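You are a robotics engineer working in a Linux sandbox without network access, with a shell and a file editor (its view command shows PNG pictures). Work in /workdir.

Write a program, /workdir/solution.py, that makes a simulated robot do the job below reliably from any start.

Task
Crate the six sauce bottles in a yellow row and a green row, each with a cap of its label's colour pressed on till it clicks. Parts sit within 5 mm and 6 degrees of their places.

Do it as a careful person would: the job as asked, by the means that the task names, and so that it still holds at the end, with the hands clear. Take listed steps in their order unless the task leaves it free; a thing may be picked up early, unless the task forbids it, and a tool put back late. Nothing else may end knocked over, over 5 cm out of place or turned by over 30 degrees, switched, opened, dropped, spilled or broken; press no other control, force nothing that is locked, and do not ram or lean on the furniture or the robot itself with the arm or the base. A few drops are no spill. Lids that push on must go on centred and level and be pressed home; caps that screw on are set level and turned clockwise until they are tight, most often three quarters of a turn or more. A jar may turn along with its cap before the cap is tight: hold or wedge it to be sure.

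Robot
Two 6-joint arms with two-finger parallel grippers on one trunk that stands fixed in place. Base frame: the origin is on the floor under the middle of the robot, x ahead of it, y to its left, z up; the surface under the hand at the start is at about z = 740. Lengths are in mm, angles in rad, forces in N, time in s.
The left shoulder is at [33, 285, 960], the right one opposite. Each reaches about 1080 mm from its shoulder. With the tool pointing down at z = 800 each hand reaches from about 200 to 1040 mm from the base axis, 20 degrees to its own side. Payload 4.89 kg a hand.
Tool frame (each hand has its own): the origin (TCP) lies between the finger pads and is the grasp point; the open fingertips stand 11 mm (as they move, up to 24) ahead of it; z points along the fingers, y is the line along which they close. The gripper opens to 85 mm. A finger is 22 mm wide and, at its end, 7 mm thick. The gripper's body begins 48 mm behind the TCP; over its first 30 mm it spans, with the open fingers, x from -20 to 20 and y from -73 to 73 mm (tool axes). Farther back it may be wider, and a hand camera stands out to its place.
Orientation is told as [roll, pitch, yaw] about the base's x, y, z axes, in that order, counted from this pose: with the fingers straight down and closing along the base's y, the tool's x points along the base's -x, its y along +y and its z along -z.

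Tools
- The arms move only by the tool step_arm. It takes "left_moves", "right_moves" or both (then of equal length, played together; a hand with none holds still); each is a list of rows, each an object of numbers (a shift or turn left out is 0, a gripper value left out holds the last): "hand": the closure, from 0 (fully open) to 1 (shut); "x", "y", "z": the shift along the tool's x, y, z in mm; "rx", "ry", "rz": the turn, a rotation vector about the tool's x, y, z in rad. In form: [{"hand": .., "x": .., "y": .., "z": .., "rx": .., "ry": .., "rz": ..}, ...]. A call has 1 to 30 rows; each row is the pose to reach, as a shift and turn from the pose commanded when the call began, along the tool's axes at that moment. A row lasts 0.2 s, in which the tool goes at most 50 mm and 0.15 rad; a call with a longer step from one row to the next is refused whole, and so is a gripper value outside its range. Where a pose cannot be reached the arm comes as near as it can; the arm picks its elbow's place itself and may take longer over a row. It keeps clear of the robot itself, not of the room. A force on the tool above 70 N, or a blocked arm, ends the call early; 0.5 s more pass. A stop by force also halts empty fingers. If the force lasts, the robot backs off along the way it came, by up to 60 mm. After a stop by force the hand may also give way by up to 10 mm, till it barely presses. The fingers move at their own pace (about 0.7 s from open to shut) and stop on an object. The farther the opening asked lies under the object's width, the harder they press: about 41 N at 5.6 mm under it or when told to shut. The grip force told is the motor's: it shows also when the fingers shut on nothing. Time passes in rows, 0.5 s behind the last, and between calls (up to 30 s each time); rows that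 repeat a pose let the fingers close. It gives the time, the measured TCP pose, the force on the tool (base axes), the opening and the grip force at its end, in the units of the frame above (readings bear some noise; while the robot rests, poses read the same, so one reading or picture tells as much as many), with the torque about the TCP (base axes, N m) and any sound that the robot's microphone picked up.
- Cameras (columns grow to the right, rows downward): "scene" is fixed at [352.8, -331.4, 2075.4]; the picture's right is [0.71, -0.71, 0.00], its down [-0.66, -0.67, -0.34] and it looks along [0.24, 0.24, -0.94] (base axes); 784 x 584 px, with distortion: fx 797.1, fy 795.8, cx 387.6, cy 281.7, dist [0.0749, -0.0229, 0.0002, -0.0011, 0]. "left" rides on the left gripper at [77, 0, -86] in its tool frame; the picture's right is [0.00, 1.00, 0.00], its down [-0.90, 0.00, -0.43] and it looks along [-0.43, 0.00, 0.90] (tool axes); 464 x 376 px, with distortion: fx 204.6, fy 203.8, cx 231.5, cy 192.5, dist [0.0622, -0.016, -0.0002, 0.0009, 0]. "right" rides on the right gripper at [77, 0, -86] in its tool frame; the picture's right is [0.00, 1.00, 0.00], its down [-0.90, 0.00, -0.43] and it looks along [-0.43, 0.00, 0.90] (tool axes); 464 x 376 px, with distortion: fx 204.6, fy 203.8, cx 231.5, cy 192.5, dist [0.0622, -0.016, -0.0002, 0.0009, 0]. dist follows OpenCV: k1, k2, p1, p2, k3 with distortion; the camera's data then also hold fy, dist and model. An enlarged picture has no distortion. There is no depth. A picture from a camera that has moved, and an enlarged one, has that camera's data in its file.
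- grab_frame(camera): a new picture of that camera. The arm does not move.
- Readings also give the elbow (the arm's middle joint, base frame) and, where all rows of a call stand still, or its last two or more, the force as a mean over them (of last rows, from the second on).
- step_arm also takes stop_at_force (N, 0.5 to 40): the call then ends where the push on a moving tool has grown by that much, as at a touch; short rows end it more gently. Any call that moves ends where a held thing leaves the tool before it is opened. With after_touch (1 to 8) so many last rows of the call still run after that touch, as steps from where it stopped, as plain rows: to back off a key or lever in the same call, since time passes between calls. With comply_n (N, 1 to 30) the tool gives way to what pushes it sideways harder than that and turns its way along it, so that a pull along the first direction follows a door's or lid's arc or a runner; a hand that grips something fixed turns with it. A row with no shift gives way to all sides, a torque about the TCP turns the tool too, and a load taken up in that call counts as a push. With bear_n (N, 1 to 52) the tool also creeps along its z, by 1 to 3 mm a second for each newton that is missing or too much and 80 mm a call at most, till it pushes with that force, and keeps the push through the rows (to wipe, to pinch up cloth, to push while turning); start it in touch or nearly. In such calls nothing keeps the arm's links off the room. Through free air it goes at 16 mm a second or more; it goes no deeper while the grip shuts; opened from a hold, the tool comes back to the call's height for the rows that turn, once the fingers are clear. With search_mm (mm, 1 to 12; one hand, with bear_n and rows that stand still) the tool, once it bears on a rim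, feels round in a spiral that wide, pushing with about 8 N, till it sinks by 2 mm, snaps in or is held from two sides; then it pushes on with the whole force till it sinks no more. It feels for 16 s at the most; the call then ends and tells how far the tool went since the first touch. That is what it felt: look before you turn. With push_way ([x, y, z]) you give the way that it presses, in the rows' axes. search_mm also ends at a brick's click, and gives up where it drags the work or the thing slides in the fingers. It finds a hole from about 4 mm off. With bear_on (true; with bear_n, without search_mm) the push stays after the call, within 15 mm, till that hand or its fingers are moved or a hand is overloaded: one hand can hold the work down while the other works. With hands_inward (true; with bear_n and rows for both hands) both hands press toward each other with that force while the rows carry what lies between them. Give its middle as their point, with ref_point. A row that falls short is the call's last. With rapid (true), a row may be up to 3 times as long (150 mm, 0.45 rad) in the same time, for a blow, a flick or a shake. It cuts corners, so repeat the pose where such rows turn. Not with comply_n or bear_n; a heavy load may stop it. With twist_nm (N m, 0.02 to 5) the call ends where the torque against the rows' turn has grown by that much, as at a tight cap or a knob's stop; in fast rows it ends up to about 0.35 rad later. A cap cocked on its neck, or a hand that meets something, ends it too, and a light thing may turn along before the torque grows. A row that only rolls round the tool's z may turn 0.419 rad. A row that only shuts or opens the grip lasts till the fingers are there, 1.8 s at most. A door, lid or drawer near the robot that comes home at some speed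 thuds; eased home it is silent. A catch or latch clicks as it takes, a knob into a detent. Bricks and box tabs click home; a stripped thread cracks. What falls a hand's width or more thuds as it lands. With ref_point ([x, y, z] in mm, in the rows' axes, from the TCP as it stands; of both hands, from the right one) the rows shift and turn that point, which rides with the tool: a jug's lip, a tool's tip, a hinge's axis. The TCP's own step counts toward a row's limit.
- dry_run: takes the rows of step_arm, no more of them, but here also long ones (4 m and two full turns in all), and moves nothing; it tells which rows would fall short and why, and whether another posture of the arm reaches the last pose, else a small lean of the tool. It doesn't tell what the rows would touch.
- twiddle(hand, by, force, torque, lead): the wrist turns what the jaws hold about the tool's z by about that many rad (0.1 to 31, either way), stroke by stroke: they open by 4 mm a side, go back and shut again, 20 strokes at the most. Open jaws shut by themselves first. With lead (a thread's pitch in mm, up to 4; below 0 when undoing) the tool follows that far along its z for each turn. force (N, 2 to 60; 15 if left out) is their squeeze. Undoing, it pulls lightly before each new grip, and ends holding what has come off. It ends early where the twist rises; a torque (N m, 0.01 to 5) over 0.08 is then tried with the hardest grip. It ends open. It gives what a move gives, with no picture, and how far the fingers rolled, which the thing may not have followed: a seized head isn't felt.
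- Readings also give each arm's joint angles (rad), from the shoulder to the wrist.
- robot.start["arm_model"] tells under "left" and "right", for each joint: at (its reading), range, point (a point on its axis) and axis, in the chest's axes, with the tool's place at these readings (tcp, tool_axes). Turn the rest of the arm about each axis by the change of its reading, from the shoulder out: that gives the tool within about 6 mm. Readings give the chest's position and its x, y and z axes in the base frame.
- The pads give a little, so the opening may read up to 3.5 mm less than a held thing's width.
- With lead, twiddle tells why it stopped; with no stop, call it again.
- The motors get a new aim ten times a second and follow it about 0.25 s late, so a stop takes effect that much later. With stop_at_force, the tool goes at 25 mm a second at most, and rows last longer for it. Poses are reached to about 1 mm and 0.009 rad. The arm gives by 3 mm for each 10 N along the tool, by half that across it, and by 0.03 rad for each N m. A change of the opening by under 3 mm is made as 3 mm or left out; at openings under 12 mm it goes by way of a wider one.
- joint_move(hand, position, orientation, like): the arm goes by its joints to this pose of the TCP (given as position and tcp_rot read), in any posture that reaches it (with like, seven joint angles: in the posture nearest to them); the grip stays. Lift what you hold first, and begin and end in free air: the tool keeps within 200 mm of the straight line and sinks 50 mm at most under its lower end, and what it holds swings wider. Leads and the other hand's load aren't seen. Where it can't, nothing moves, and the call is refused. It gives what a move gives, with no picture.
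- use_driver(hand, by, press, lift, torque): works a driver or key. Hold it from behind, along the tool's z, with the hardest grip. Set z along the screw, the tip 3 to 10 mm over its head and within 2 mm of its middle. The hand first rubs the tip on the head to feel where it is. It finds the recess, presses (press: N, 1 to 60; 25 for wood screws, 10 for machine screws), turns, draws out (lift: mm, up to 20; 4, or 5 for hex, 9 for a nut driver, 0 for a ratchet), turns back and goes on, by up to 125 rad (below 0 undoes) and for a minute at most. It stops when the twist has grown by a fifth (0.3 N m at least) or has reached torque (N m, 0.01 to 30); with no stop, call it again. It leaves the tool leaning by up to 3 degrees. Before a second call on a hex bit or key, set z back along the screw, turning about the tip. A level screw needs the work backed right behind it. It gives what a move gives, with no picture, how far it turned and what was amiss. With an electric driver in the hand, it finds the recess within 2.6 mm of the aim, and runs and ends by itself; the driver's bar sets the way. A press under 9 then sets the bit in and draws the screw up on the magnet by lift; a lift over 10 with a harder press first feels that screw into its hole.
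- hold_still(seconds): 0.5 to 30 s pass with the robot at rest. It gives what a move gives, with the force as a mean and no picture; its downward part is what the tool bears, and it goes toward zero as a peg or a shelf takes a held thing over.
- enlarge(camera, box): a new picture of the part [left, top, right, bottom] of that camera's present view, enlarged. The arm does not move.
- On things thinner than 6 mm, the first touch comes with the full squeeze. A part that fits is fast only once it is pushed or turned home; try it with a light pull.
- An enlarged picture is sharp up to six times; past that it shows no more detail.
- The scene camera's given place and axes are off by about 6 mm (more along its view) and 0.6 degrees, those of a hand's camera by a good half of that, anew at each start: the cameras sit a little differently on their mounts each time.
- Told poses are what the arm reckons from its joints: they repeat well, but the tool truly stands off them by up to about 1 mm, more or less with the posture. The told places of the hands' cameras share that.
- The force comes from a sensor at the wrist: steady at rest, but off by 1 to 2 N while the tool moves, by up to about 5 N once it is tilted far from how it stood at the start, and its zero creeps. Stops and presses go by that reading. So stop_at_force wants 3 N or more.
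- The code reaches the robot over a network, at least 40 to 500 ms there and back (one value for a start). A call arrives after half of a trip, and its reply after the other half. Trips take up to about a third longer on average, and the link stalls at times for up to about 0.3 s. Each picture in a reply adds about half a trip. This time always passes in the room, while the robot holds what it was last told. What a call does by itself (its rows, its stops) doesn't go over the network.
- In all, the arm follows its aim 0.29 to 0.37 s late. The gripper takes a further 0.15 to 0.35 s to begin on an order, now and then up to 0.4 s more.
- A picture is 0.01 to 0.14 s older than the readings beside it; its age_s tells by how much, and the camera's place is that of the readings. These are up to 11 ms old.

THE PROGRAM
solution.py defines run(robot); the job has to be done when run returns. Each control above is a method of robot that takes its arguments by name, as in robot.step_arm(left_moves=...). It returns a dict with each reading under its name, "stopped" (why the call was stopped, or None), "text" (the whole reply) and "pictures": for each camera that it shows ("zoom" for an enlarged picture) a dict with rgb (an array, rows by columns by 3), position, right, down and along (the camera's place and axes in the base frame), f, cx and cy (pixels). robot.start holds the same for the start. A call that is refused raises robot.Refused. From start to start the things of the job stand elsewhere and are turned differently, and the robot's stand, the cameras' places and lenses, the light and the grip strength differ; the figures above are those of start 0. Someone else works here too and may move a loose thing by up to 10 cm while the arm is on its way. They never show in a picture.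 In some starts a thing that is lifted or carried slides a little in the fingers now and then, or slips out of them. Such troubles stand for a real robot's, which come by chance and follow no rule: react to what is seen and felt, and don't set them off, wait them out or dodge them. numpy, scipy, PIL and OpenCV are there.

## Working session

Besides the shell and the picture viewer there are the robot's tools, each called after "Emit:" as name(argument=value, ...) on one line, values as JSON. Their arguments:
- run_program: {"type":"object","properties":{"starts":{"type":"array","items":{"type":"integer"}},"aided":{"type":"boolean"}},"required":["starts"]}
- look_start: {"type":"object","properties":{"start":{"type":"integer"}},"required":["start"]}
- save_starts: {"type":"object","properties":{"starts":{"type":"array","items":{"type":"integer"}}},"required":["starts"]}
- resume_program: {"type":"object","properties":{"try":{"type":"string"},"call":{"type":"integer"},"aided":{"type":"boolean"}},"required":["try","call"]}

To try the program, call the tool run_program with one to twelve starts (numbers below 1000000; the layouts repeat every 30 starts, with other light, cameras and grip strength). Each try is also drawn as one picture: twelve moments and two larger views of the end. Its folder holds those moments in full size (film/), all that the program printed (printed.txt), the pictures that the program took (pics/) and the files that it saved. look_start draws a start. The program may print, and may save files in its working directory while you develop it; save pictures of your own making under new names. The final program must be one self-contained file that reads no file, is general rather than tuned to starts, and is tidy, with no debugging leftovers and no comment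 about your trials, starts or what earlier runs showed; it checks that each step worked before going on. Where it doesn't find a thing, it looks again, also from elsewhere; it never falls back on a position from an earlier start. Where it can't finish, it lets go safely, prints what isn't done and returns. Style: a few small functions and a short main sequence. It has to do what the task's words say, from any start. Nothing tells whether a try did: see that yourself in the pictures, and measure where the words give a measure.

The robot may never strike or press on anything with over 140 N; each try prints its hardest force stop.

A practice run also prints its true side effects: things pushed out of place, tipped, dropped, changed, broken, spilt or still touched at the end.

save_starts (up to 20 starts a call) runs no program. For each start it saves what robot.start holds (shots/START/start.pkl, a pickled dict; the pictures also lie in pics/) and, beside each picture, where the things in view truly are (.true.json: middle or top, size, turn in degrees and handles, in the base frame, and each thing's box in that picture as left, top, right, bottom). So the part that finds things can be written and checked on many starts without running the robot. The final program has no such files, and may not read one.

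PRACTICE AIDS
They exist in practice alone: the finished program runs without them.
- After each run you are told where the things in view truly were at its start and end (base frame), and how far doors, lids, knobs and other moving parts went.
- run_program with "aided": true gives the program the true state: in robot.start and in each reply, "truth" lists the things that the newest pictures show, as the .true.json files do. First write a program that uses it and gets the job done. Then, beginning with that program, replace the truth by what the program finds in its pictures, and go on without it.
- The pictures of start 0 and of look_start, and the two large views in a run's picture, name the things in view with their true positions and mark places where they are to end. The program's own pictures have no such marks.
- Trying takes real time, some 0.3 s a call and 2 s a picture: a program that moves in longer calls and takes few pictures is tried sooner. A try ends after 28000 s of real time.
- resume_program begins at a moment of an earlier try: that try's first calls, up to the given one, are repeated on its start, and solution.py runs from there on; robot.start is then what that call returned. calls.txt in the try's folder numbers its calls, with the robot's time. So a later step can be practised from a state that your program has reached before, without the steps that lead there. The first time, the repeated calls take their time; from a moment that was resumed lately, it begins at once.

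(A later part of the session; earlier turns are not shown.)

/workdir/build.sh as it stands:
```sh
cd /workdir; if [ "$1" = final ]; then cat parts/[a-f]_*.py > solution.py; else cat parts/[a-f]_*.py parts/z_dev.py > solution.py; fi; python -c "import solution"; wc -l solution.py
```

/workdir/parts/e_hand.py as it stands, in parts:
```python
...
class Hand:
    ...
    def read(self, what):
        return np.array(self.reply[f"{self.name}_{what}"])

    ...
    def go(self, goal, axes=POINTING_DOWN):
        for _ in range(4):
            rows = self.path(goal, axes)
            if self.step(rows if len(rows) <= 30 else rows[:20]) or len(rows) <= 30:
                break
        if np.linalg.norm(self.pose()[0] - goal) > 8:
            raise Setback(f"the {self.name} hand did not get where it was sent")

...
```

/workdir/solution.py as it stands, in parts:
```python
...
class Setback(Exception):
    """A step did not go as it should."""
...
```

View /workdir/runs/020_start116/film.png

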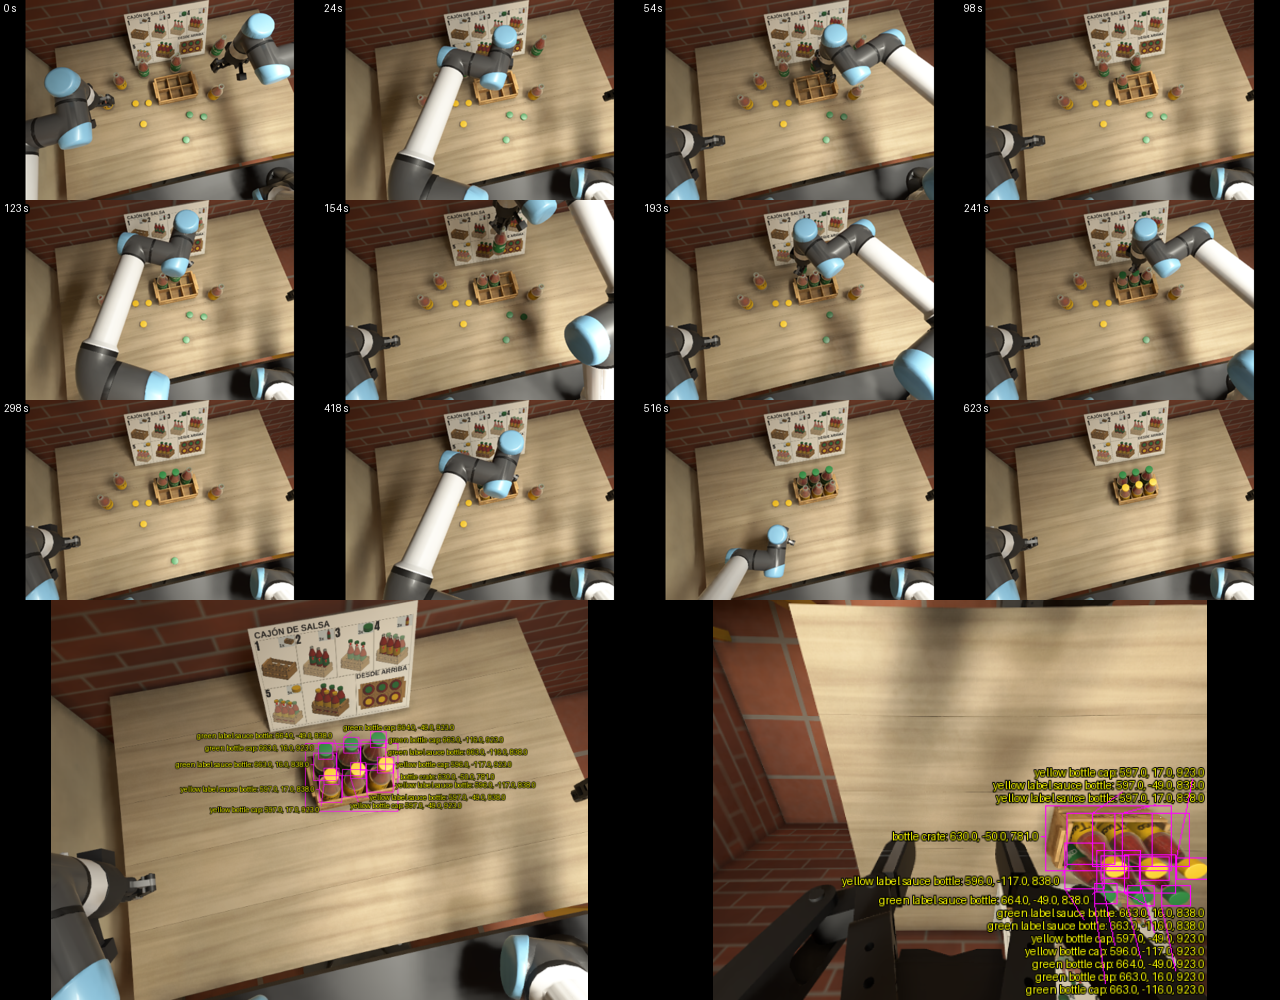

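View /workdir/v/m.png

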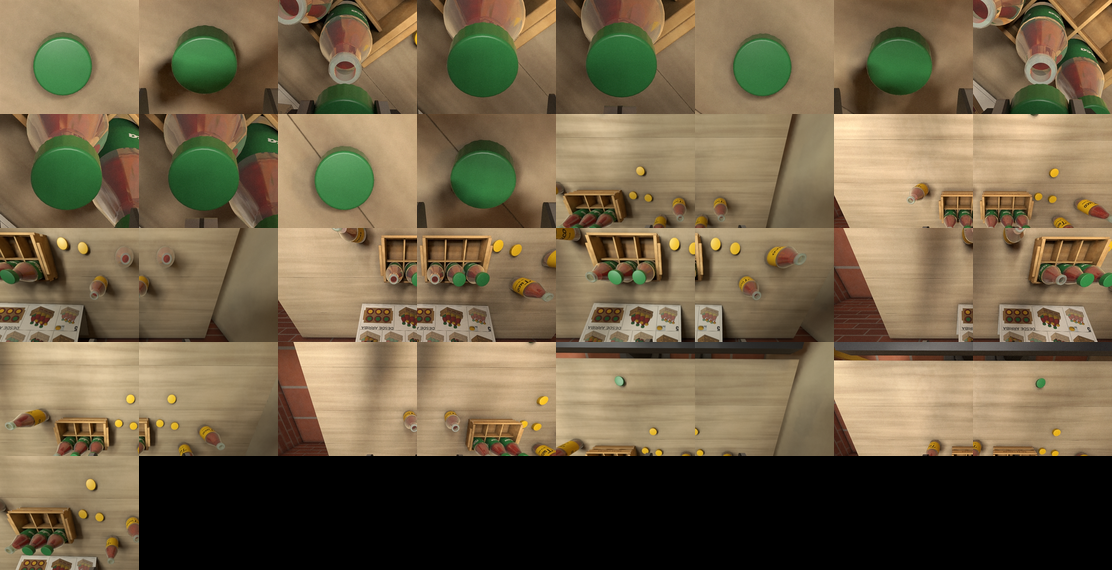

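```bash
cd /workdir; for r in 012_start26 016_start26 015_start26 017_start26 019_start26; do echo == $r; grep -n -B9 -A1 "^Setback" runs/$r/printed.txt | grep -v "locate" | cut -c1-260 | head -24; done; grep -n -A12 "PLAN green cap \[34" runs/019_start26/printed.txt | cut -c1-200
```

```text
== 012_start26
102-   choose_plan PLAN green cap [472. -94.] -> [663.7 -50.1 916.5] right merit 40 lean 0.00 yaws 0.67 0.81
103-    pick r 207.9 [472.  -93.8 999. ] [-0.002 -0.005  0.665] F [ 0.6  0.2 -0.2] o 0.0 29.7   
104-    pick r 209.5 [472.  -93.6 999. ] [-0.004 -0.004  0.665] F [ 0.3  0.2 -0.2] o 50.0 0.0   
106-    pick r 212.0 [472.5 -95.1 810.6] [-0.004 -0.004  0.665] F [0.  0.  0.3] o 50.0 0.1   
108-    sight r 213.5 [472.5 -95.  831. ] [-0.004 -0.005  0.665] F [-0.4 -0.1 -0.1] o 50.0 0.0   
110-    sight r 214.9 [472.5 -95.  850.9] [-0.004 -0.004  0.665] F [ 0.4  0.1 -0.2] o 50.0 0.1   
111:Setback with a green cap: it has moved.
112-    free_hand r 215.9 [472.5 -95.1 850.6] [-0.004 -0.004  0.665] F [ 0.1 -0.1 -0.6] o 50.0 0.1   
--
233-    pick l 433.1 [474.4 161.9 999.6] [ 0.003  0.    -0.558] F [0.6 0.3 0.1] o 50.0 0.0   
235-    pick l 435.6 [475.3 161.8 811.3] [ 0.003  0.    -0.558] F [ 0.6  0.1 -0.6] o 50.0 0.0   
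237-    pick l 438.7 [476.3 161.7 766.1] [ 0.003  0.    -0.558] F [-0.1  0.1 -0.1] o 50.0 0.1   
238-    pick l 440.9 [476.2 161.7 766.2] [ 0.003  0.    -0.558] F [ 0.   0.1 -0.1] o 35.5 36.1   
239-    carry l 442.2 [476.3 161.9 795.9] [ 0.003  0.    -0.558] F [ 0.7  0.2 -1.1] o 35.5 36.0   
240-    carry l 444.6 [475.9 162.2 999.6] [ 0.003  0.    -0.558] F [ 0.4  0.4 -0.9] o 35.5 36.0   
241-    carry l 446.3 [ 554.9   20.9 1000.8] [-0.004  0.004 -0.625] F [ 0.3  0.5 -0.3] o 0.0 1.5  stopped in row 6 (left hand): the held thing left  thud
242:Setback with a yellow cap: the left hand did not get where it was sent.
243-    free_hand l 448.5 [ 555.4   21.  1000.5] [-0.004  0.002 -0.625] F [ 0.2  0.2 -0.5] o 50.3 0.1   
--
317-    lower_cap r 577.2 [ 596.9 -117.6  967. ] [ 0.002 -0.136  0.778] F [ 0.7 -0.4 -0.4] o 35.2 37.1   
318-    lower_cap r 579.5 [ 597.4 -117.2  954.2] [ 0.002 -0.136  0.778] F [0.6 0.1 1.1] o 35.2 36.4  stopped in row 8 (right hand): the force on the to 
319-    cap_bottle r 580.5 [ 597.2 -117.5  968.7] [ 0.002 -0.136  0.778] F [-0.1 -0.3 -0.6] o 35.2 36.6   
320-    lower_cap r 581.8 [ 596.7 -117.5 1007.9] [ 0.002 -0.136  0.778] F [ 0.6 -0.2 -0.5] o 35.2 36.4   
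322-    lower_cap r 583.3 [ 596.6 -118.   965.9] [ 0.002 -0.136  0.778] F [ 0.2  0.2 -0.1] o 35.2 36.7   
== 016_start26
== 015_start26
== 017_start26
108-    pick r 212.1 [472.1 -95.2 811.4] [0.    0.003 0.667] F [0.3 0.  0.3] o 50.0 0.1   
110-    close_on r 215.2 [473.5 -94.7 765.7] [0.    0.002 0.667] F [ 0.  -0.3 -0.1] o 50.0 0.0   
111-    close_on r 217.5 [473.4 -94.7 765.8] [0.    0.002 0.667] F [ 0.1 -0.2  0.2] o 35.2 37.1   
112-    carry r 220.1 [ 473.   -95.4 1000.1] [0.    0.002 0.667] F [ 0.4 -0.3  0. ] o 35.2 36.3   
113-    carry r 222.7 [ 664.7  -49.5 1000.3] [0.    0.005 0.808] F [ 0.4 -0.5 -0.5] o 46.8 0.0   thud
114-DROP at row 3 of 9
115:Setback with a green cap: test drop.
116-    free_hand r 224.4 [ 664.6  -49.7 1000.4] [0.    0.005 0.808] F [ 0.4 -0.5 -0.4] o 50.0 0.0   
--
277-    pick l 519.7 [597.5 183.2 811.1] [ 0.     0.004 -0.941] F [ 0.7 -0.2 -0.6] o 49.6 0.0   
279-    close_on l 522.7 [596.7 182.3 766.2] [ 0.     0.004 -0.941] F [ 0.2  0.7 -0.9] o 49.6 0.1   
280-    close_on l 524.8 [597.  182.3 766.3] [ 0.     0.004 -0.941] F [0. 0. 0.] o 35.5 36.9   
281-    carry l 527.4 [ 596.4  182.4 1000. ] [ 0.     0.004 -0.941] F [ 0.9  0.2 -1.2] o 35.5 37.1   
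282-    carry l 530.2 [ 597.3  -50.6 1000.3] [-0.003 -0.003 -0.723] F [ 0.6  0.5 -0.8] o 46.4 0.1   thud
283-DROP at row 5 of 10
284:Setback with a yellow cap: test drop.
285-    free_hand l 531.8 [ 597.3  -50.5 1000.2] [-0.003 -0.003 -0.723] F [-0.1  0.3 -1. ] o 50.3 0.1   
== 019_start26
128:   choose_plan PLAN green cap [347. -42.] -> [ 664.3 -115.9  916.5] right merit 39 lean 0.00 yaws 0.92 0.99
129-    pick r 245.4 [ 346.8  -42.6 1000.4] [ 0.005 -0.002  0.918] F [ 0.7 -0.1 -0.3] o 0.0 26.9   
130-    pick r 247.2 [ 346.9  -42.6 1000.4] [ 0.007 -0.001  0.918] F [ 0.8 -0.1 -0.2] o 50.0 0.1   
131-   locate #49 0.97 [347.7 -42.5 740. ] true [347.0, -43.0, 748.0] [740.0, 756.0] tilt 0 err [0.7 0.5]
132-   locate HOLLOW #49 0.23 [346.3 -44.  740. ] true [347.0, -43.0, 748.0] [740.0, 756.0] tilt 0 err [-0.7 -1. ]
133-    pick r 249.7 [348.3 -42.7 811.5] [ 0.007 -0.002  0.92 ] F [0.8 0.  0.4] o 50.0 0.0   
134-   locate #50 0.98 [347.1 -42.4 740. ] true [347.0, -43.0, 748.0] [740.0, 756.0] tilt 0 err [0.1 0.6]
135-    close_on r 252.8 [346.8 -42.3 765.2] [ 0.007 -0.002  0.919] F [0.6 0.7 0. ] o 50.0 0.0   
136-    close_on r 254.8 [346.9 -42.3 765.3] [ 0.007 -0.002  0.919] F [0.3 0.4 0.1] o 35.2 36.9   
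137-    carry r 256.0 [346.9 -42.4 796. ] [0.007 0.    0.919] F [ 0.7 -0.2 -0.4] o 35.2 36.4   
138-    carry r 258.4 [346.  -41.9 999.4] [0.007 0.    0.919] F [ 0.7 -0.2 -0.3] o 35.2 36.9   
139-    carry r 261.8 [ 665.2 -114.6 1001.5] [-0.007 -0.005  0.989] F [ 0.   0.6 -0.6] o 35.2 36.7   
140-    lower_cap r 262.8 [ 663.7 -115.5 1006.8] [-0.007 -0.004  0.989] F [-0.2  0.3 -0.8] o 35.2 36.6   
```

```bash
cd /workdir; cat parts/y_drop.py; grep -n -B7 -A3 "^Setback with a .* bottle" runs/017_start1/printed.txt | cut -c1-230 | head -30; echo; grep -h -B1 "^Setback with a .* bottle: it is not in" runs/01[0-9]*/printed.txt | grep -v "^--\|^Setback" | cut -c1-220; echo; grep -h "held thing left" runs/01[0-9]*/printed.txt | cut -c1-150
```

```text
# ======== development: let go of caps on the way, to practise the recovery
_carry = carry
DROPS = [0, 0]
RNG = np.random.default_rng()
def carry(plan, place, yaw):
    hand = plan.hand
    if plan.thing.kind is CAP and place[2] > 800:
        DROPS[0] += 1
        if DROPS[0] in (2, 6) and hand.pose()[0][2] < 900:
            DROPS[1] += 1
            hand.rise_to(CAP.carry)
            rows = hand.path(np.r_[place[:2], CAP.carry], orientation(yaw, plan.lean))
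            k = int(RNG.integers(0, max(1, len(rows) - 4)))
            for r in rows[k:]: r['hand'] = 0.45
            hand.step(rows)
            print('DROP at row', k, 'of', len(rows))
            raise Setback('test drop')
    _carry(plan, place, yaw)
58-    pick r 153.5 [ 632.6  102.5 1000. ] [0.    0.001 0.742] F [-0.7 -0.2  0.3] o 49.9 0.0   
59-   locate #34 0.84 [634.1 101.8 740. ] true [635.0, 101.0, 830.0] [740.0, 920.0] tilt 0 err [-0.9  0.8]
60-    pick r 155.7 [634.  102.  967.1] [0.002 0.003 0.742] F [-0.5 -0.1  0.3] o 49.9 0.1   
61-   locate #35 0.82 [633.9 102.  740. ] true [635.0, 101.0, 830.0] [740.0, 920.0] tilt 0 err [-1.1  1. ]
62-    close_on r 159.3 [634.7 101.9 921.8] [0.    0.003 0.742] F [-0.8  0.   0.1] o 49.9 0.0   
63-    close_on r 162.0 [634.7 101.9 921.9] [0.002 0.002 0.74 ] F [-0.5 -0.7  0.1] o 26.5 30.6   
64-    carry r 163.8 [634.2 101.7 952. ] [0.002 0.002 0.74 ] F [-0.8 -0.3  0.1] o 0.0 24.9  stopped in row 2 (right hand): the held thing left the tool; the commanded pose is now the measured one 
65:Setback with a green bottle: it is not in the fingers.
66-    free_hand r 165.9 [634.2 101.7 952. ] [0.    0.002 0.74 ] F [-0.7 -0.1  0.1] o 49.9 0.1   
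67-    free_hand r 167.4 [634.1 101.7 999.7] [0.    0.002 0.74 ] F [-0.9  0.  -0.3] o 49.9 0.1   
68-    park r 173.1 [ 399.8 -400.1 1150.2] [-0.002 -0.004  0.005] F [-1.2  0.2  0.2] o 49.9 0.0   
--
193-    pick r 432.2 [ 540.2 -297.7  966.7] [ 0.002 -0.002  0.249] F [-1.4  0.   0.4] o 49.7 0.0   
194-   locate #91 0.84 [ 539.8 -298.   740. ] true [540.0, -299.0, 830.0] [740.0, 920.0] tilt 0 err [-0.2  1. ]
195-    close_on r 435.9 [ 539.8 -298.   922.2] [ 0.002 -0.002  0.249] F [-1.6 -0.4  0. ] o 49.7 0.2   
196-    close_on r 438.2 [ 539.8 -298.1  922.3] [ 0.002 -0.002  0.249] F [-1.5 -0.5  0.1] o 26.5 30.4   
197-    carry r 439.7 [ 539.3 -298.   951.5] [ 0.002 -0.002  0.249] F [-1.3 -0.3 -5.2] o 26.5 31.1   
198-    carry r 441.6 [ 540.2 -298.2 1077.4] [ 0.    -0.005  0.249] F [-1.7 -0.5 -0.2] o 0.0 24.8  stopped in row 5 (right hand): the held thing left the tool; the commanded pose is now the measured one 
199-    carry r 443.2 [ 539.9 -298.1 1137.9] [ 0.002 -0.004  0.249] F [-1.4  0.1 -0.2] o 0.0 24.9   
200:Setback with a yellow bottle: it is not in the fingers.
201-    free_hand r 445.1 [ 539.9 -298.  1138.2] [ 0.002 -0.002  0.249] F [-1.6 -0.1 -0.3] o 50.4 0.1   
202-    park r 447.6 [ 399.8 -400.5 1149.3] [ 0.002 -0.002  0.003] F [-1.2 -0.4 -0.1] o 50.4 0.1   
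203-   find_crate 0.70 [654.   -93.    -1.57] [([657.0, -94.0, 781.0], -90.0)]
--
208-    park l 476.4 [ 400.   400.1 1148.7] [-0.005  0.002 -0.002] F [0.  0.4 1. ] o 85.3 0.1   
209-    pick r 478.9 [ 526.5 -215.4 1000.1] [0.005 0.006 0.41 ] F [-1.8  0.3  0.3] o 50.4 0.1   
210-    pick r 480.2 [ 526.5 -215.6 1000.3] [0.005 0.004 0.41 ] F [-1.7  0.2  0.1] o 50.4 0.2   
211-   locate #108 0.38 [ 530.1 -216.   740. ] true [529.0, -186.0, 768.0] [732.0, 805.0] tilt 90 err [  1.1 -30. ]
212-    sight r 482.2 [ 526.2 -215.8 1020.2] [0.005 0.004 0.41 ] F [-1.4  0.2  0.2] o 50.4 0.0   
213-   locate #109 0.42 [ 530.  -216.6  740. ] true [529.0, -186.0, 768.0] [732.0, 805.0] tilt 90 err [  1.  -30.6]

    carry l 69.6 [781.6 392.6 953.3] [ 0.005  0.    -0.033] F [0.7 0.1 0.1] o 20.8 1.6   
    carry r 143.0 [ 804.6 -215.8  952.1] [ 0.002 -0.068  0.269] F [ 0.5 -0.6 -0.5] o 0.0 26.3  stopped in row 2 (right hand): the held thing left 
    carry l 733.6 [864.9 235.3 952.5] [-0.001 -0.141 -0.229] F [-0.5  0.3  0.6] o 0.0 17.0  stopped in row 2 (left hand): the held thing left  
    carry l 74.3 [693.1 365.9 952.5] [-0.002  0.004 -0.087] F [-0.2 -0.3  0. ] o 0.0 26.5  stopped in row 2 (left hand): the held thing left  
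    carry l 1260.3 [838.9 394.4 951.9] [-0.002 -0.002 -0.039] F [ 0.2 -0.2 -1.4] o 0.0 25.7  stopped in row 2 (left hand): the held thing left  
    carry r 163.8 [634.2 101.7 952. ] [0.002 0.002 0.74 ] F [-0.8 -0.3  0.1] o 0.0 24.9  stopped in row 2 (right hand): the held thing left the tool; the commanded pose is now the measured one 
    carry r 443.2 [ 539.9 -298.1 1137.9] [ 0.002 -0.004  0.249] F [-1.4  0.1 -0.2] o 0.0 24.9   

    carry l 70.1 [781.3 392.3 952.5] [ 0.005  0.002 -0.033] F [0.3 0.4 1.2] o 0.0 24.3  stopped in row 1 (left hand): the held thing left  
    carry r 143.0 [ 804.6 -215.8  952.1] [ 0.002 -0.068  0.269] F [ 0.5 -0.6 -0.5] o 0.0 26.3  stopped in row 2 (right hand): the held thing left 
    carry l 446.3 [ 554.9   20.9 1000.8] [-0.004  0.004 -0.625] F [ 0.3  0.5 -0.3] o 0.0 1.5  stopped in row 6 (left hand): the held thing left  thud
    carry l 733.6 [864.9 235.3 952.5] [-0.001 -0.141 -0.229] F [-0.5  0.3  0.6] o 0.0 17.0  stopped in row 2 (left hand): the held thing left  
    carry l 74.3 [693.1 365.9 952.5] [-0.002  0.004 -0.087] F [-0.2 -0.3  0. ] o 0.0 26.5  stopped in row 2 (left hand): the held thing left  
    carry l 1260.3 [838.9 394.4 951.9] [-0.002 -0.002 -0.039] F [ 0.2 -0.2 -1.4] o 0.0 25.7  stopped in row 2 (left hand): the held thing left  
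    park r 2291.8 [ 711.2 -489.  1000.5] [ 0.002  0.003 -0.113] F [ 0.7  0.6 -0.6] o 0.0 22.4  stopped in row 9 (right hand): the held thing left thud
    free_hand r 2574.5 [ 702.6 -481.3  793.3] [-0.004 -0.002 -0.096] F [ 0.6  0.8 -0.2] o 18.9 1.6  stopped in row 8 (right hand): the held thing left
    park r 2764.9 [ 702.3 -479.2  903.8] [ 0.     0.007 -0.092] F [ 1.7  1.  -0.9] o 6.5 1.8  stopped in row 6 (right hand): the held thing left 
    free_hand r 3047.8 [ 703.1 -476.2  849. ] [ 0.    -0.002 -0.089] F [0.6 0.3 0.1] o 0.0 25.3  stopped in row 6 (right hand): the held thing left th
    park l 3268.8 [626.7 250.  957.8] [-0.003 -0.005 -0.291] F [-0.6  0.1 -0.2] o 0.0 20.4  stopped in row 7 (left hand): the held thing left  
    park r 68.7 [347.5 -42.4 999.4] [0.002 0.002 0.92 ] F [ 0.7  0.3 -0.3] o 0.0 29.0  stopped in row 9 (right hand): the held thing left the tool; th
    carry r 163.8 [634.2 101.7 952. ] [0.002 0.002 0.74 ] F [-0.8 -0.3  0.1] o 0.0 24.9  stopped in row 2 (right hand): the held thing left the tool; 
    carry r 441.6 [ 540.2 -298.2 1077.4] [ 0.    -0.005  0.249] F [-1.7 -0.5 -0.2] o 0.0 24.8  stopped in row 5 (right hand): the held thing left the 
```

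```bash
cd /workdir; python - <<'EOF'
def sub(path, old, new):
    s=open(path).read(); assert s.count(old)==1,(path,old,s.count(old)); open(path,'w').write(s.replace(old,new))
sub('parts/e_hand.py','''            raise Setback(f"the {self.name} hand did not get where it was sent")''','''            raise Setback(self.reply["stopped"] or f"the {self.name} hand did not get where it was sent")''')
EOF
sh build.sh final; cp solution.py solution_v3.py
```

```text
974 solution.py
```

Emit:
run_program(starts=[124,125,126,127,128,129,130,131,132,133,134,135])

```text
start 124: the program ran to its end; ended at 660 s after 330 calls; force stops 0; side effects: none; picture: runs/021_start124/film.png
truly, at the start (base frame, mm): bottle crate middle [611.0, 44.0, 781.0], turned 97.0 degrees; yellow label sauce bottle middle [696.0, 292.0, 830.0], turned 136.0 degrees; yellow label sauce bottle middle [570.0, -255.0, 830.0], turned -7.0 degrees; yellow label sauce bottle middle [838.0, 394.0, 830.0], turned 108.0 degrees; green label sauce bottle middle [372.0, -160.0, 830.0], turned -132.0 degrees; green label sauce bottle middle [509.0, 413.0, 830.0], turned 161.0 degrees; green label sauce bottle middle [386.0, 30.0, 830.0], turned 158.0 degrees; yellow bottle cap middle [597.0, 224.0, 748.0], turned -18.0 degrees; yellow bottle cap middle [459.0, -133.0, 748.0], turned 64.0 degrees; yellow bottle cap middle [731.0, 93.0, 748.0], turned 0.0 degrees; green bottle cap middle [398.0, 222.0, 748.0], turned 94.0 degrees; green bottle cap middle [474.0, 204.0, 748.0], turned -165.0 degrees; green bottle cap middle [744.0, -303.0, 748.0], turned -142.0 degrees; leaflet middle [907.0, 27.0, 873.0], turned -94.0 degrees
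truly, at the end (base frame, mm): bottle crate middle [611.0, 44.0, 781.0], turned 97.0 degrees; yellow label sauce bottle middle [579.0, 42.0, 838.0], turned 111.0 degrees; yellow label sauce bottle middle [571.0, 105.0, 838.0], turned 21.0 degrees; yellow label sauce bottle middle [585.0, -24.0, 838.0], turned 80.0 degrees; green label sauce bottle middle [645.0, 46.0, 838.0], turned -103.0 degrees; green label sauce bottle middle [653.0, -17.0, 838.0], turned 127.0 degrees; green label sauce bottle middle [636.0, 115.0, 838.0], turned 164.0 degrees; yellow bottle cap middle [579.0, 42.0, 923.0], turned 10.0 degrees; yellow bottle cap middle [585.0, -24.0, 923.0], turned 84.0 degrees; yellow bottle cap middle [571.0, 105.0, 923.0], turned 114.0 degrees; green bottle cap middle [645.0, 46.0, 923.0], turned 78.0 degrees; green bottle cap middle [636.0, 115.0, 923.0], turned 177.0 degrees; green bottle cap middle [653.0, -17.0, 923.0], turned -84.0 degrees
Setback with a yellow cap: it is not in the fingers.

start 125: the program ran to its end; ended at 506 s after 296 calls; force stops 0; side effects: none; picture: runs/021_start125/film.png
truly, at the start (base frame, mm): bottle crate middle [732.0, -2.0, 781.0], turned 107.0 degrees; yellow label sauce bottle middle [645.0, 209.0, 830.0], turned -117.0 degrees; yellow label sauce bottle middle [665.0, -365.0, 830.0], turned -38.0 degrees; yellow label sauce bottle middle [748.0, 264.0, 830.0], turned 20.0 degrees; green label sauce bottle middle [565.0, -32.0, 830.0], turned 177.0 degrees; green label sauce bottle middle [647.0, 418.0, 830.0], turned 118.0 degrees; green label sauce bottle middle [526.0, -164.0, 830.0], turned -48.0 degrees; yellow bottle cap middle [460.0, 20.0, 748.0], turned -74.0 degrees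; yellow bottle cap middle [618.0, 293.0, 748.0], turned -111.0 degrees; yellow bottle cap middle [690.0, -278.0, 748.0], turned -104.0 degrees; green bottle cap middle [518.0, 105.0, 748.0], turned -171.0 degrees; green bottle cap middle [526.0, -327.0, 748.0], turned -96.0 degrees; green bottle cap middle [427.0, 195.0, 748.0], turned 9.0 degrees
truly, at the end (base frame, mm): bottle crate middle [732.0, -2.0, 781.0], turned 107.0 degrees; yellow label sauce bottle middle [681.0, 53.0, 838.0], turned -127.0 degrees; yellow label sauce bottle middle [720.0, -75.0, 838.0], turned -15.0 degrees; yellow label sauce bottle middle [701.0, -10.0, 838.0], turned -1.0 degrees; green label sauce bottle middle [744.0, 72.0, 838.0], turned 177.0 degrees; green label sauce bottle middle [764.0, 9.0, 838.0], turned 88.0 degrees; green label sauce bottle middle [783.0, -55.0, 838.0], turned -50.0 degrees; yellow bottle cap middle [681.0, 53.0, 923.0], turned -60.0 degrees; yellow bottle cap middle [720.0, -75.0, 923.0], turned -120.0 degrees; yellow bottle cap middle [701.0, -10.0, 923.0], turned -54.0 degrees; green bottle cap middle [764.0, 9.0, 923.0], turned -166.0 degrees; green bottle cap middle [744.0, 72.0, 923.0], turned -41.0 degrees; green bottle cap middle [783.0, -55.0, 923.0], turned 9.0 degrees

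start 126: the program ran to its end; ended at 588 s after 299 calls; force stops 0; side effects: none; picture: runs/021_start126/film.png
truly, at the start (base frame, mm): bottle crate middle [692.0, 56.0, 781.0], turned -23.0 degrees; yellow label sauce bottle middle [471.0, 150.0, 830.0], turned -94.0 degrees; yellow label sauce bottle middle [773.0, -312.0, 830.0], turned 107.0 degrees; yellow label sauce bottle middle [632.0, 264.0, 830.0], turned -47.0 degrees; green label sauce bottle middle [438.0, -167.0, 830.0], turned 24.0 degrees; green label sauce bottle middle [727.0, 339.0, 830.0], turned -99.0 degrees; green label sauce bottle middle [677.0, -120.0, 830.0], turned 178.0 degrees; yellow bottle cap middle [745.0, 237.0, 748.0], turned -131.0 degrees; yellow bottle cap middle [485.0, 269.0, 748.0], turned 8.0 degrees; yellow bottle cap middle [461.0, 33.0, 748.0], turned 5.0 degrees; green bottle cap middle [507.0, -58.0, 748.0], turned 30.0 degrees; green bottle cap middle [666.0, 436.0, 748.0], turned -152.0 degrees; green bottle cap middle [695.0, -258.0, 748.0], turned -28.0 degrees
truly, at the end (base frame, mm): bottle crate middle [692.0, 56.0, 781.0], turned -23.0 degrees; yellow label sauce bottle middle [616.0, 53.0, 838.0], turned -124.0 degrees; yellow label sauce bottle middle [741.0, 0.0, 838.0], turned 130.0 degrees; yellow label sauce bottle middle [679.0, 26.0, 838.0], turned -94.0 degrees; green label sauce bottle middle [704.0, 87.0, 838.0], turned 53.0 degrees; green label sauce bottle middle [765.0, 61.0, 838.0], turned -119.0 degrees; green label sauce bottle middle [645.0, 112.0, 838.0], turned 168.0 degrees; yellow bottle cap middle [679.0, 26.0, 923.0], turned -178.0 degrees; yellow bottle cap middle [741.0, 0.0, 923.0], turned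 -34.0 degrees; yellow bottle cap middle [616.0, 53.0, 923.0], turned -19.0 degrees; green bottle cap middle [645.0, 112.0, 923.0], turned 49.0 degrees; green bottle cap middle [765.0, 61.0, 923.0], turned 180.0 degrees; green bottle cap middle [704.0, 87.0, 923.0], turned -18.0 degrees

start 127: the program ran to its end; ended at 521 s after 298 calls; force stops 0; side effects: none; picture: runs/021_start127/film.png
truly, at the start (base frame, mm): bottle crate middle [669.0, 24.0, 781.0], turned 118.0 degrees; yellow label sauce bottle middle [461.0, 222.0, 830.0], turned -100.0 degrees; yellow label sauce bottle middle [691.0, -166.0, 830.0], turned -167.0 degrees; yellow label sauce bottle middle [464.0, 127.0, 830.0], turned 76.0 degrees; green label sauce bottle middle [482.0, -112.0, 830.0], turned 92.0 degrees; green label sauce bottle middle [585.0, 443.0, 830.0], turned 0.0 degrees; green label sauce bottle middle [571.0, -166.0, 830.0], turned -170.0 degrees; yellow bottle cap middle [512.0, 328.0, 748.0], turned -154.0 degrees; yellow bottle cap middle [316.0, 188.0, 748.0], turned -18.0 degrees; yellow bottle cap middle [472.0, -22.0, 748.0], turned -21.0 degrees; green bottle cap middle [699.0, 278.0, 748.0], turned -87.0 degrees; green bottle cap middle [393.0, -68.0, 748.0], turned 136.0 degrees; green bottle cap middle [451.0, -243.0, 748.0], turned 100.0 degrees; leaflet middle [902.0, 107.0, 873.0], turned -90.0 degrees
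truly, at the end (base frame, mm): bottle crate middle [669.0, 24.0, 781.0], turned 118.0 degrees; yellow label sauce bottle middle [638.0, 10.0, 838.0], turned -94.0 degrees; yellow label sauce bottle middle [669.0, -50.0, 838.0], turned -158.0 degrees; yellow label sauce bottle middle [607.0, 68.0, 838.0], turned 94.0 degrees; green label sauce bottle middle [666.0, 98.0, 838.0], turned 115.0 degrees; green label sauce bottle middle [727.0, -19.0, 838.0], turned -35.0 degrees; green label sauce bottle middle [698.0, 39.0, 838.0], turned -116.0 degrees; yellow bottle cap middle [669.0, -50.0, 923.0], turned -165.0 degrees; yellow bottle cap middle [638.0, 10.0, 923.0], turned 3.0 degrees; yellow bottle cap middle [607.0, 68.0, 923.0], turned 8.0 degrees; green bottle cap middle [727.0, -19.0, 923.0], turned -108.0 degrees; green bottle cap middle [666.0, 98.0, 923.0], turned 163.0 degrees; green bottle cap middle [698.0, 39.0, 923.0], turned 157.0 degrees

start 128: the program ran to its end; ended at 565 s after 391 calls; force stops 0; side effects: none; picture: runs/021_start128/film.png
truly, at the start (base frame, mm): bottle crate middle [643.0, -19.0, 781.0], turned -87.0 degrees; yellow label sauce bottle middle [661.0, 322.0, 830.0], turned 22.0 degrees; yellow label sauce bottle middle [508.0, -401.0, 830.0], turned -90.0 degrees; yellow label sauce bottle middle [648.0, 199.0, 830.0], turned 172.0 degrees; green label sauce bottle middle [696.0, -219.0, 830.0], turned 93.0 degrees; green label sauce bottle middle [404.0, 170.0, 830.0], turned 113.0 degrees; green label sauce bottle middle [397.0, -211.0, 830.0], turned -98.0 degrees; yellow bottle cap middle [568.0, 193.0, 748.0], turned -47.0 degrees; yellow bottle cap middle [477.0, -44.0, 748.0],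 turned -77.0 degrees; yellow bottle cap middle [372.0, 79.0, 748.0], turned -45.0 degrees; green bottle cap middle [507.0, -170.0, 748.0], turned -179.0 degrees; green bottle cap middle [587.0, -270.0, 748.0], turned -24.0 degrees; green bottle cap middle [406.0, -114.0, 748.0], turned -144.0 degrees; leaflet middle [891.0, -78.0, 873.0], turned -99.0 degrees
truly, at the end (base frame, mm): bottle crate middle [643.0, -19.0, 781.0], turned -87.0 degrees; yellow label sauce bottle middle [608.0, -19.0, 838.0], turned -7.0 degrees; yellow label sauce bottle middle [613.0, -87.0, 838.0], turned -62.0 degrees; yellow label sauce bottle middle [605.0, 47.0, 838.0], turned 158.0 degrees; green label sauce bottle middle [680.0, -83.0, 838.0], turned 104.0 degrees; green label sauce bottle middle [675.0, -16.0, 838.0], turned 98.0 degrees; green label sauce bottle middle [672.0, 48.0, 838.0], turned -83.0 degrees; yellow bottle cap middle [613.0, -87.0, 923.0], turned -65.0 degrees; yellow bottle cap middle [605.0, 47.0, 923.0], turned -78.0 degrees; yellow bottle cap middle [608.0, -19.0, 923.0], turned -36.0 degrees; green bottle cap middle [675.0, -16.0, 923.0], turned -160.0 degrees; green bottle cap middle [680.0, -83.0, 923.0], turned 18.0 degrees; green bottle cap middle [672.0, 48.0, 923.0], turned -134.0 degrees
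Setback with a green bottle: it is not in the fingers.
Setback with a green bottle: it is not in the fingers.
Setback with a yellow bottle: it is not in the fingers.

start 129: the program ran to its end; ended at 492 s after 298 calls; force stops 0; side effects: none; picture: runs/021_start129/film.png
truly, at the start (base frame, mm): bottle crate middle [669.0, 19.0, 781.0], turned -87.0 degrees; yellow label sauce bottle middle [522.0, 202.0, 830.0], turned 124.0 degrees; yellow label sauce bottle middle [707.0, -242.0, 830.0], turned 161.0 degrees; yellow label sauce bottle middle [798.0, 102.0, 830.0], turned -80.0 degrees; green label sauce bottle middle [622.0, -217.0, 830.0], turned -103.0 degrees; green label sauce bottle middle [630.0, 276.0, 830.0], turned -4.0 degrees; green label sauce bottle middle [805.0, -216.0, 830.0], turned -93.0 degrees; yellow bottle cap middle [776.0, 190.0, 748.0], turned 82.0 degrees; yellow bottle cap middle [674.0, 202.0, 748.0], turned -145.0 degrees; yellow bottle cap middle [740.0, -163.0, 748.0], turned -86.0 degrees; green bottle cap middle [531.0, 309.0, 748.0], turned 6.0 degrees; green bottle cap middle [489.0, -6.0, 748.0], turned 83.0 degrees; green bottle cap middle [538.0, 123.0, 748.0], turned 112.0 degrees
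truly, at the end (base frame, mm): bottle crate middle [669.0, 19.0, 781.0], turned -87.0 degrees; yellow label sauce bottle middle [635.0, 20.0, 838.0], turned 115.0 degrees; yellow label sauce bottle middle [638.0, -48.0, 838.0], turned 178.0 degrees; yellow label sauce bottle middle [632.0, 85.0, 838.0], turned -97.0 degrees; green label sauce bottle middle [701.0, 21.0, 838.0], turned -61.0 degrees; green label sauce bottle middle [704.0, -44.0, 838.0], turned -24.0 degrees; green label sauce bottle middle [698.0, 87.0, 838.0], turned -38.0 degrees; yellow bottle cap middle [638.0, -48.0, 923.0], turned 46.0 degrees; yellow bottle cap middle [632.0, 85.0, 923.0], turned -125.0 degrees; yellow bottle cap middle [635.0, 20.0, 923.0], turned -100.0 degrees; green bottle cap middle [704.0, -44.0, 923.0], turned -2.0 degrees; green bottle cap middle [701.0, 21.0, 923.0], turned 91.0 degrees; green bottle cap middle [698.0, 87.0, 923.0], turned 132.0 degrees

start 130: the program ran to its end; ended at 500 s after 319 calls; force stops 0; side effects: none; picture: runs/021_start130/film.png
truly, at the start (base frame, mm): bottle crate middle [646.0, 66.0, 781.0], turned -170.0 degrees; yellow label sauce bottle middle [489.0, 293.0, 830.0], turned -38.0 degrees; yellow label sauce bottle middle [666.0, -361.0, 830.0], turned 11.0 degrees; yellow label sauce bottle middle [743.0, 206.0, 830.0], turned 77.0 degrees; green label sauce bottle middle [487.0, -324.0, 830.0], turned -91.0 degrees; green label sauce bottle middle [678.0, 382.0, 830.0], turned -70.0 degrees; green label sauce bottle middle [747.0, -207.0, 830.0], turned 103.0 degrees; yellow bottle cap middle [496.0, -115.0, 748.0], turned 58.0 degrees; yellow bottle cap middle [410.0, 116.0, 748.0],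 turned 77.0 degrees; yellow bottle cap middle [364.0, -96.0, 748.0], turned 125.0 degrees; green bottle cap middle [584.0, 273.0, 748.0], turned -53.0 degrees; green bottle cap middle [584.0, -118.0, 748.0], turned -124.0 degrees; green bottle cap middle [529.0, -187.0, 748.0], turned -73.0 degrees
truly, at the end (base frame, mm): bottle crate middle [647.0, 66.0, 781.0], turned -170.0 degrees; yellow label sauce bottle middle [705.0, 111.0, 838.0], turned -62.0 degrees; yellow label sauce bottle middle [641.0, 98.0, 838.0], turned 62.0 degrees; yellow label sauce bottle middle [574.0, 87.0, 838.0], turned 64.0 degrees; green label sauce bottle middle [652.0, 33.0, 838.0], turned -65.0 degrees; green label sauce bottle middle [716.0, 46.0, 838.0], turned -101.0 degrees; green label sauce bottle middle [588.0, 21.0, 838.0], turned 122.0 degrees; yellow bottle cap middle [705.0, 111.0, 923.0], turned 77.0 degrees; yellow bottle cap middle [574.0, 87.0, 923.0], turned 85.0 degrees; yellow bottle cap middle [641.0, 98.0, 923.0], turned 134.0 degrees; green bottle cap middle [588.0, 21.0, 923.0], turned -14.0 degrees; green bottle cap middle [716.0, 46.0, 923.0], turned -119.0 degrees; green bottle cap middle [652.0, 33.0, 923.0], turned -77.0 degrees

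start 131: the program ran to its end; ended at 525 s after 297 calls; force stops 0; side effects: none; picture: runs/021_start131/film.png
truly, at the start (base frame, mm): bottle crate middle [752.0, 9.0, 781.0], turned 12.0 degrees; yellow label sauce bottle middle [570.0, 414.0, 830.0], turned 51.0 degrees; yellow label sauce bottle middle [730.0, -139.0, 830.0], turned -174.0 degrees; yellow label sauce bottle middle [615.0, 302.0, 830.0], turned -171.0 degrees; green label sauce bottle middle [552.0, 24.0, 830.0], turned -88.0 degrees; green label sauce bottle middle [469.0, 296.0, 830.0], turned 19.0 degrees; green label sauce bottle middle [547.0, -88.0, 830.0], turned -42.0 degrees; yellow bottle cap middle [701.0, 399.0, 748.0], turned 140.0 degrees; yellow bottle cap middle [782.0, 198.0, 748.0], turned 72.0 degrees; yellow bottle cap middle [865.0, -166.0, 748.0], turned -4.0 degrees; green bottle cap middle [798.0, 305.0, 748.0], turned -111.0 degrees; green bottle cap middle [714.0, 199.0, 748.0], turned -140.0 degrees; green bottle cap middle [566.0, 149.0, 748.0], turned 21.0 degrees
truly, at the end (base frame, mm): bottle crate middle [752.0, 9.0, 781.0], turned 12.0 degrees; yellow label sauce bottle middle [809.0, 56.0, 838.0], turned 10.0 degrees; yellow label sauce bottle middle [680.0, 27.0, 838.0], turned -145.0 degrees; yellow label sauce bottle middle [745.0, 43.0, 838.0], turned 172.0 degrees; green label sauce bottle middle [694.0, -37.0, 838.0], turned -99.0 degrees; green label sauce bottle middle [824.0, -10.0, 838.0], turned 6.0 degrees; green label sauce bottle middle [759.0, -24.0, 838.0], turned -47.0 degrees; yellow bottle cap middle [809.0, 56.0, 923.0], turned 115.0 degrees; yellow bottle cap middle [745.0, 43.0, 923.0], turned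 61.0 degrees; yellow bottle cap middle [680.0, 27.0, 923.0], turned 30.0 degrees; green bottle cap middle [824.0, -10.0, 923.0], turned -132.0 degrees; green bottle cap middle [759.0, -24.0, 923.0], turned -153.0 degrees; green bottle cap middle [694.0, -37.0, 923.0], turned 28.0 degrees

start 132: the program ran to its end; ended at 521 s after 300 calls; force stops 0; side effects: none; picture: runs/021_start132/film.png
truly, at the start (base frame, mm): bottle crate middle [679.0, -2.0, 781.0], turned 90.0 degrees; yellow label sauce bottle middle [651.0, 414.0, 830.0], turned 174.0 degrees; yellow label sauce bottle middle [649.0, -265.0, 830.0], turned 130.0 degrees; yellow label sauce bottle middle [742.0, 324.0, 830.0], turned 97.0 degrees; green label sauce bottle middle [513.0, -206.0, 830.0], turned -18.0 degrees; green label sauce bottle middle [603.0, 256.0, 830.0], turned -126.0 degrees; green label sauce bottle middle [771.0, -281.0, 830.0], turned 2.0 degrees; yellow bottle cap middle [493.0, 163.0, 748.0], turned -25.0 degrees; yellow bottle cap middle [547.0, -62.0, 748.0], turned 85.0 degrees; yellow bottle cap middle [635.0, 178.0, 748.0], turned -174.0 degrees; green bottle cap middle [431.0, -117.0, 748.0], turned 43.0 degrees; green bottle cap middle [801.0, -98.0, 748.0], turned 8.0 degrees; green bottle cap middle [499.0, 95.0, 748.0], turned -23.0 degrees
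truly, at the end (base frame, mm): bottle crate middle [679.0, -2.0, 781.0], turned 90.0 degrees; yellow label sauce bottle middle [646.0, -67.0, 838.0], turned 134.0 degrees; yellow label sauce bottle middle [647.0, 64.0, 838.0], turned 155.0 degrees; yellow label sauce bottle middle [646.0, -1.0, 838.0], turned 55.0 degrees; green label sauce bottle middle [712.0, 64.0, 838.0], turned 8.0 degrees; green label sauce bottle middle [713.0, 0.0, 838.0], turned -173.0 degrees; green label sauce bottle middle [712.0, -68.0, 838.0], turned 19.0 degrees; yellow bottle cap middle [646.0, -67.0, 923.0], turned -34.0 degrees; yellow bottle cap middle [646.0, -1.0, 923.0], turned 115.0 degrees; yellow bottle cap middle [647.0, 64.0, 923.0], turned -152.0 degrees; green bottle cap middle [713.0, 0.0, 923.0], turned 52.0 degrees; green bottle cap middle [712.0, 64.0, 923.0], turned -99.0 degrees; green bottle cap middle [712.0, -68.0, 923.0], turned -38.0 degrees

start 133: the program ran to its end; ended at 468 s after 298 calls; force stops 0; side effects: none; picture: runs/021_start133/film.png
truly, at the start (base frame, mm): bottle crate middle [695.0, 35.0, 781.0], turned 2.0 degrees; yellow label sauce bottle middle [752.0, 166.0, 830.0], turned 127.0 degrees; yellow label sauce bottle middle [772.0, -307.0, 830.0], turned 91.0 degrees; yellow label sauce bottle middle [576.0, 221.0, 830.0], turned -124.0 degrees; green label sauce bottle middle [479.0, -106.0, 830.0], turned 63.0 degrees; green label sauce bottle middle [722.0, 436.0, 830.0], turned 139.0 degrees; green label sauce bottle middle [604.0, -118.0, 830.0], turned -42.0 degrees; yellow bottle cap middle [667.0, 216.0, 748.0], turned -173.0 degrees; yellow bottle cap middle [743.0, 278.0, 748.0], turned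 -10.0 degrees; yellow bottle cap middle [496.0, -3.0, 748.0], turned -10.0 degrees; green bottle cap middle [516.0, 420.0, 748.0], turned 121.0 degrees; green bottle cap middle [758.0, -97.0, 748.0], turned -40.0 degrees; green bottle cap middle [644.0, -253.0, 748.0], turned 47.0 degrees
truly, at the end (base frame, mm): bottle crate middle [695.0, 35.0, 781.0], turned 2.0 degrees; yellow label sauce bottle middle [694.0, 69.0, 838.0], turned 104.0 degrees; yellow label sauce bottle middle [627.0, 65.0, 838.0], turned 123.0 degrees; yellow label sauce bottle middle [760.0, 72.0, 838.0], turned -159.0 degrees; green label sauce bottle middle [630.0, -1.0, 838.0], turned 62.0 degrees; green label sauce bottle middle [763.0, 5.0, 838.0], turned 107.0 degrees; green label sauce bottle middle [697.0, 1.0, 838.0], turned -38.0 degrees; yellow bottle cap middle [694.0, 69.0, 923.0], turned 161.0 degrees; yellow bottle cap middle [760.0, 72.0, 923.0], turned -32.0 degrees; yellow bottle cap middle [627.0, 65.0, 923.0], turned -12.0 degrees; green bottle cap middle [763.0, 5.0, 923.0], turned 91.0 degrees; green bottle cap middle [630.0, -1.0, 923.0], turned -73.0 degrees; green bottle cap middle [697.0, 1.0, 923.0], turned 65.0 degrees

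start 134: the program ran to its end; ended at 517 s after 296 calls; force stops 0; side effects: none; picture: runs/021_start134/film.png
truly, at the start (base frame, mm): bottle crate middle [615.0, 62.0, 781.0], turned 99.0 degrees; yellow label sauce bottle middle [374.0, 100.0, 830.0], turned 121.0 degrees; yellow label sauce bottle middle [691.0, -152.0, 830.0], turned 27.0 degrees; yellow label sauce bottle middle [414.0, 321.0, 830.0], turned -70.0 degrees; green label sauce bottle middle [680.0, -256.0, 830.0], turned 53.0 degrees; green label sauce bottle middle [460.0, 187.0, 830.0], turned 5.0 degrees; green label sauce bottle middle [763.0, 80.0, 830.0], turned 72.0 degrees; yellow bottle cap middle [548.0, 232.0, 748.0], turned -161.0 degrees; yellow bottle cap middle [757.0, 177.0, 748.0], turned 9.0 degrees; yellow bottle cap middle [561.0, -269.0, 748.0], turned -78.0 degrees; green bottle cap middle [557.0, 381.0, 748.0], turned -22.0 degrees; green bottle cap middle [609.0, 285.0, 748.0], turned -79.0 degrees; green bottle cap middle [480.0, -6.0, 748.0], turned -12.0 degrees
truly, at the end (base frame, mm): bottle crate middle [615.0, 62.0, 781.0], turned 99.0 degrees; yellow label sauce bottle middle [582.0, 57.0, 838.0], turned 132.0 degrees; yellow label sauce bottle middle [572.0, 121.0, 838.0], turned 51.0 degrees; yellow label sauce bottle middle [592.0, -7.0, 838.0], turned -78.0 degrees; green label sauce bottle middle [659.0, 2.0, 838.0], turned 74.0 degrees; green label sauce bottle middle [647.0, 68.0, 838.0], turned -10.0 degrees; green label sauce bottle middle [637.0, 132.0, 838.0], turned 56.0 degrees; yellow bottle cap middle [572.0, 121.0, 923.0], turned -140.0 degrees; yellow bottle cap middle [582.0, 57.0, 923.0], turned -6.0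 degrees; yellow bottle cap middle [592.0, -7.0, 923.0], turned -42.0 degrees; green bottle cap middle [659.0, 2.0, 923.0], turned -67.0 degrees; green bottle cap middle [647.0, 68.0, 923.0], turned -111.0 degrees; green bottle cap middle [637.0, 132.0, 923.0], turned 2.0 degrees

start 135: the program ran to its end; ended at 515 s after 296 calls; force stops 0; side effects: none; picture: runs/021_start135/film.png
truly, at the start (base frame, mm): bottle crate middle [605.0, 93.0, 781.0], turned 155.0 degrees; yellow label sauce bottle middle [582.0, 428.0, 830.0], turned 43.0 degrees; yellow label sauce bottle middle [652.0, -149.0, 830.0], turned 14.0 degrees; yellow label sauce bottle middle [719.0, 270.0, 830.0], turned -170.0 degrees; green label sauce bottle middle [439.0, -125.0, 830.0], turned -49.0 degrees; green label sauce bottle middle [781.0, 392.0, 830.0], turned -158.0 degrees; green label sauce bottle middle [536.0, -138.0, 830.0], turned 66.0 degrees; yellow bottle cap middle [611.0, 304.0, 748.0], turned 155.0 degrees; yellow bottle cap middle [438.0, 386.0, 748.0], turned -68.0 degrees; yellow bottle cap middle [683.0, -302.0, 748.0], turned 103.0 degrees; green bottle cap middle [454.0, 305.0, 748.0], turned -40.0 degrees; green bottle cap middle [658.0, -68.0, 748.0], turned -76.0 degrees; green bottle cap middle [418.0, 79.0, 748.0], turned 102.0 degrees; leaflet middle [879.0, 102.0, 873.0], turned -94.0 degrees
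truly, at the end (base frame, mm): bottle crate middle [605.0, 93.0, 781.0], turned 155.0 degrees; yellow label sauce bottle middle [651.0, 37.0, 838.0], turned -36.0 degrees; yellow label sauce bottle middle [531.0, 91.0, 838.0], turned 7.0 degrees; yellow label sauce bottle middle [591.0, 65.0, 838.0], turned 139.0 degrees; green label sauce bottle middle [560.0, 151.0, 838.0], turned -82.0 degrees; green label sauce bottle middle [679.0, 95.0, 838.0], turned 175.0 degrees; green label sauce bottle middle [619.0, 123.0, 838.0], turned 50.0 degrees; yellow bottle cap middle [531.0, 91.0, 923.0], turned 102.0 degrees; yellow bottle cap middle [591.0, 65.0, 923.0], turned -127.0 degrees; yellow bottle cap middle [651.0, 37.0, 923.0], turned 114.0 degrees; green bottle cap middle [679.0, 95.0, 923.0], turned -52.0 degrees; green bottle cap middle [560.0, 151.0, 923.0], turned 24.0 degrees; green bottle cap middle [619.0, 123.0, 923.0], turned 104.0 degrees
```

```bash
cd /workdir; sh build.sh
```

```text
1021 solution.py
```

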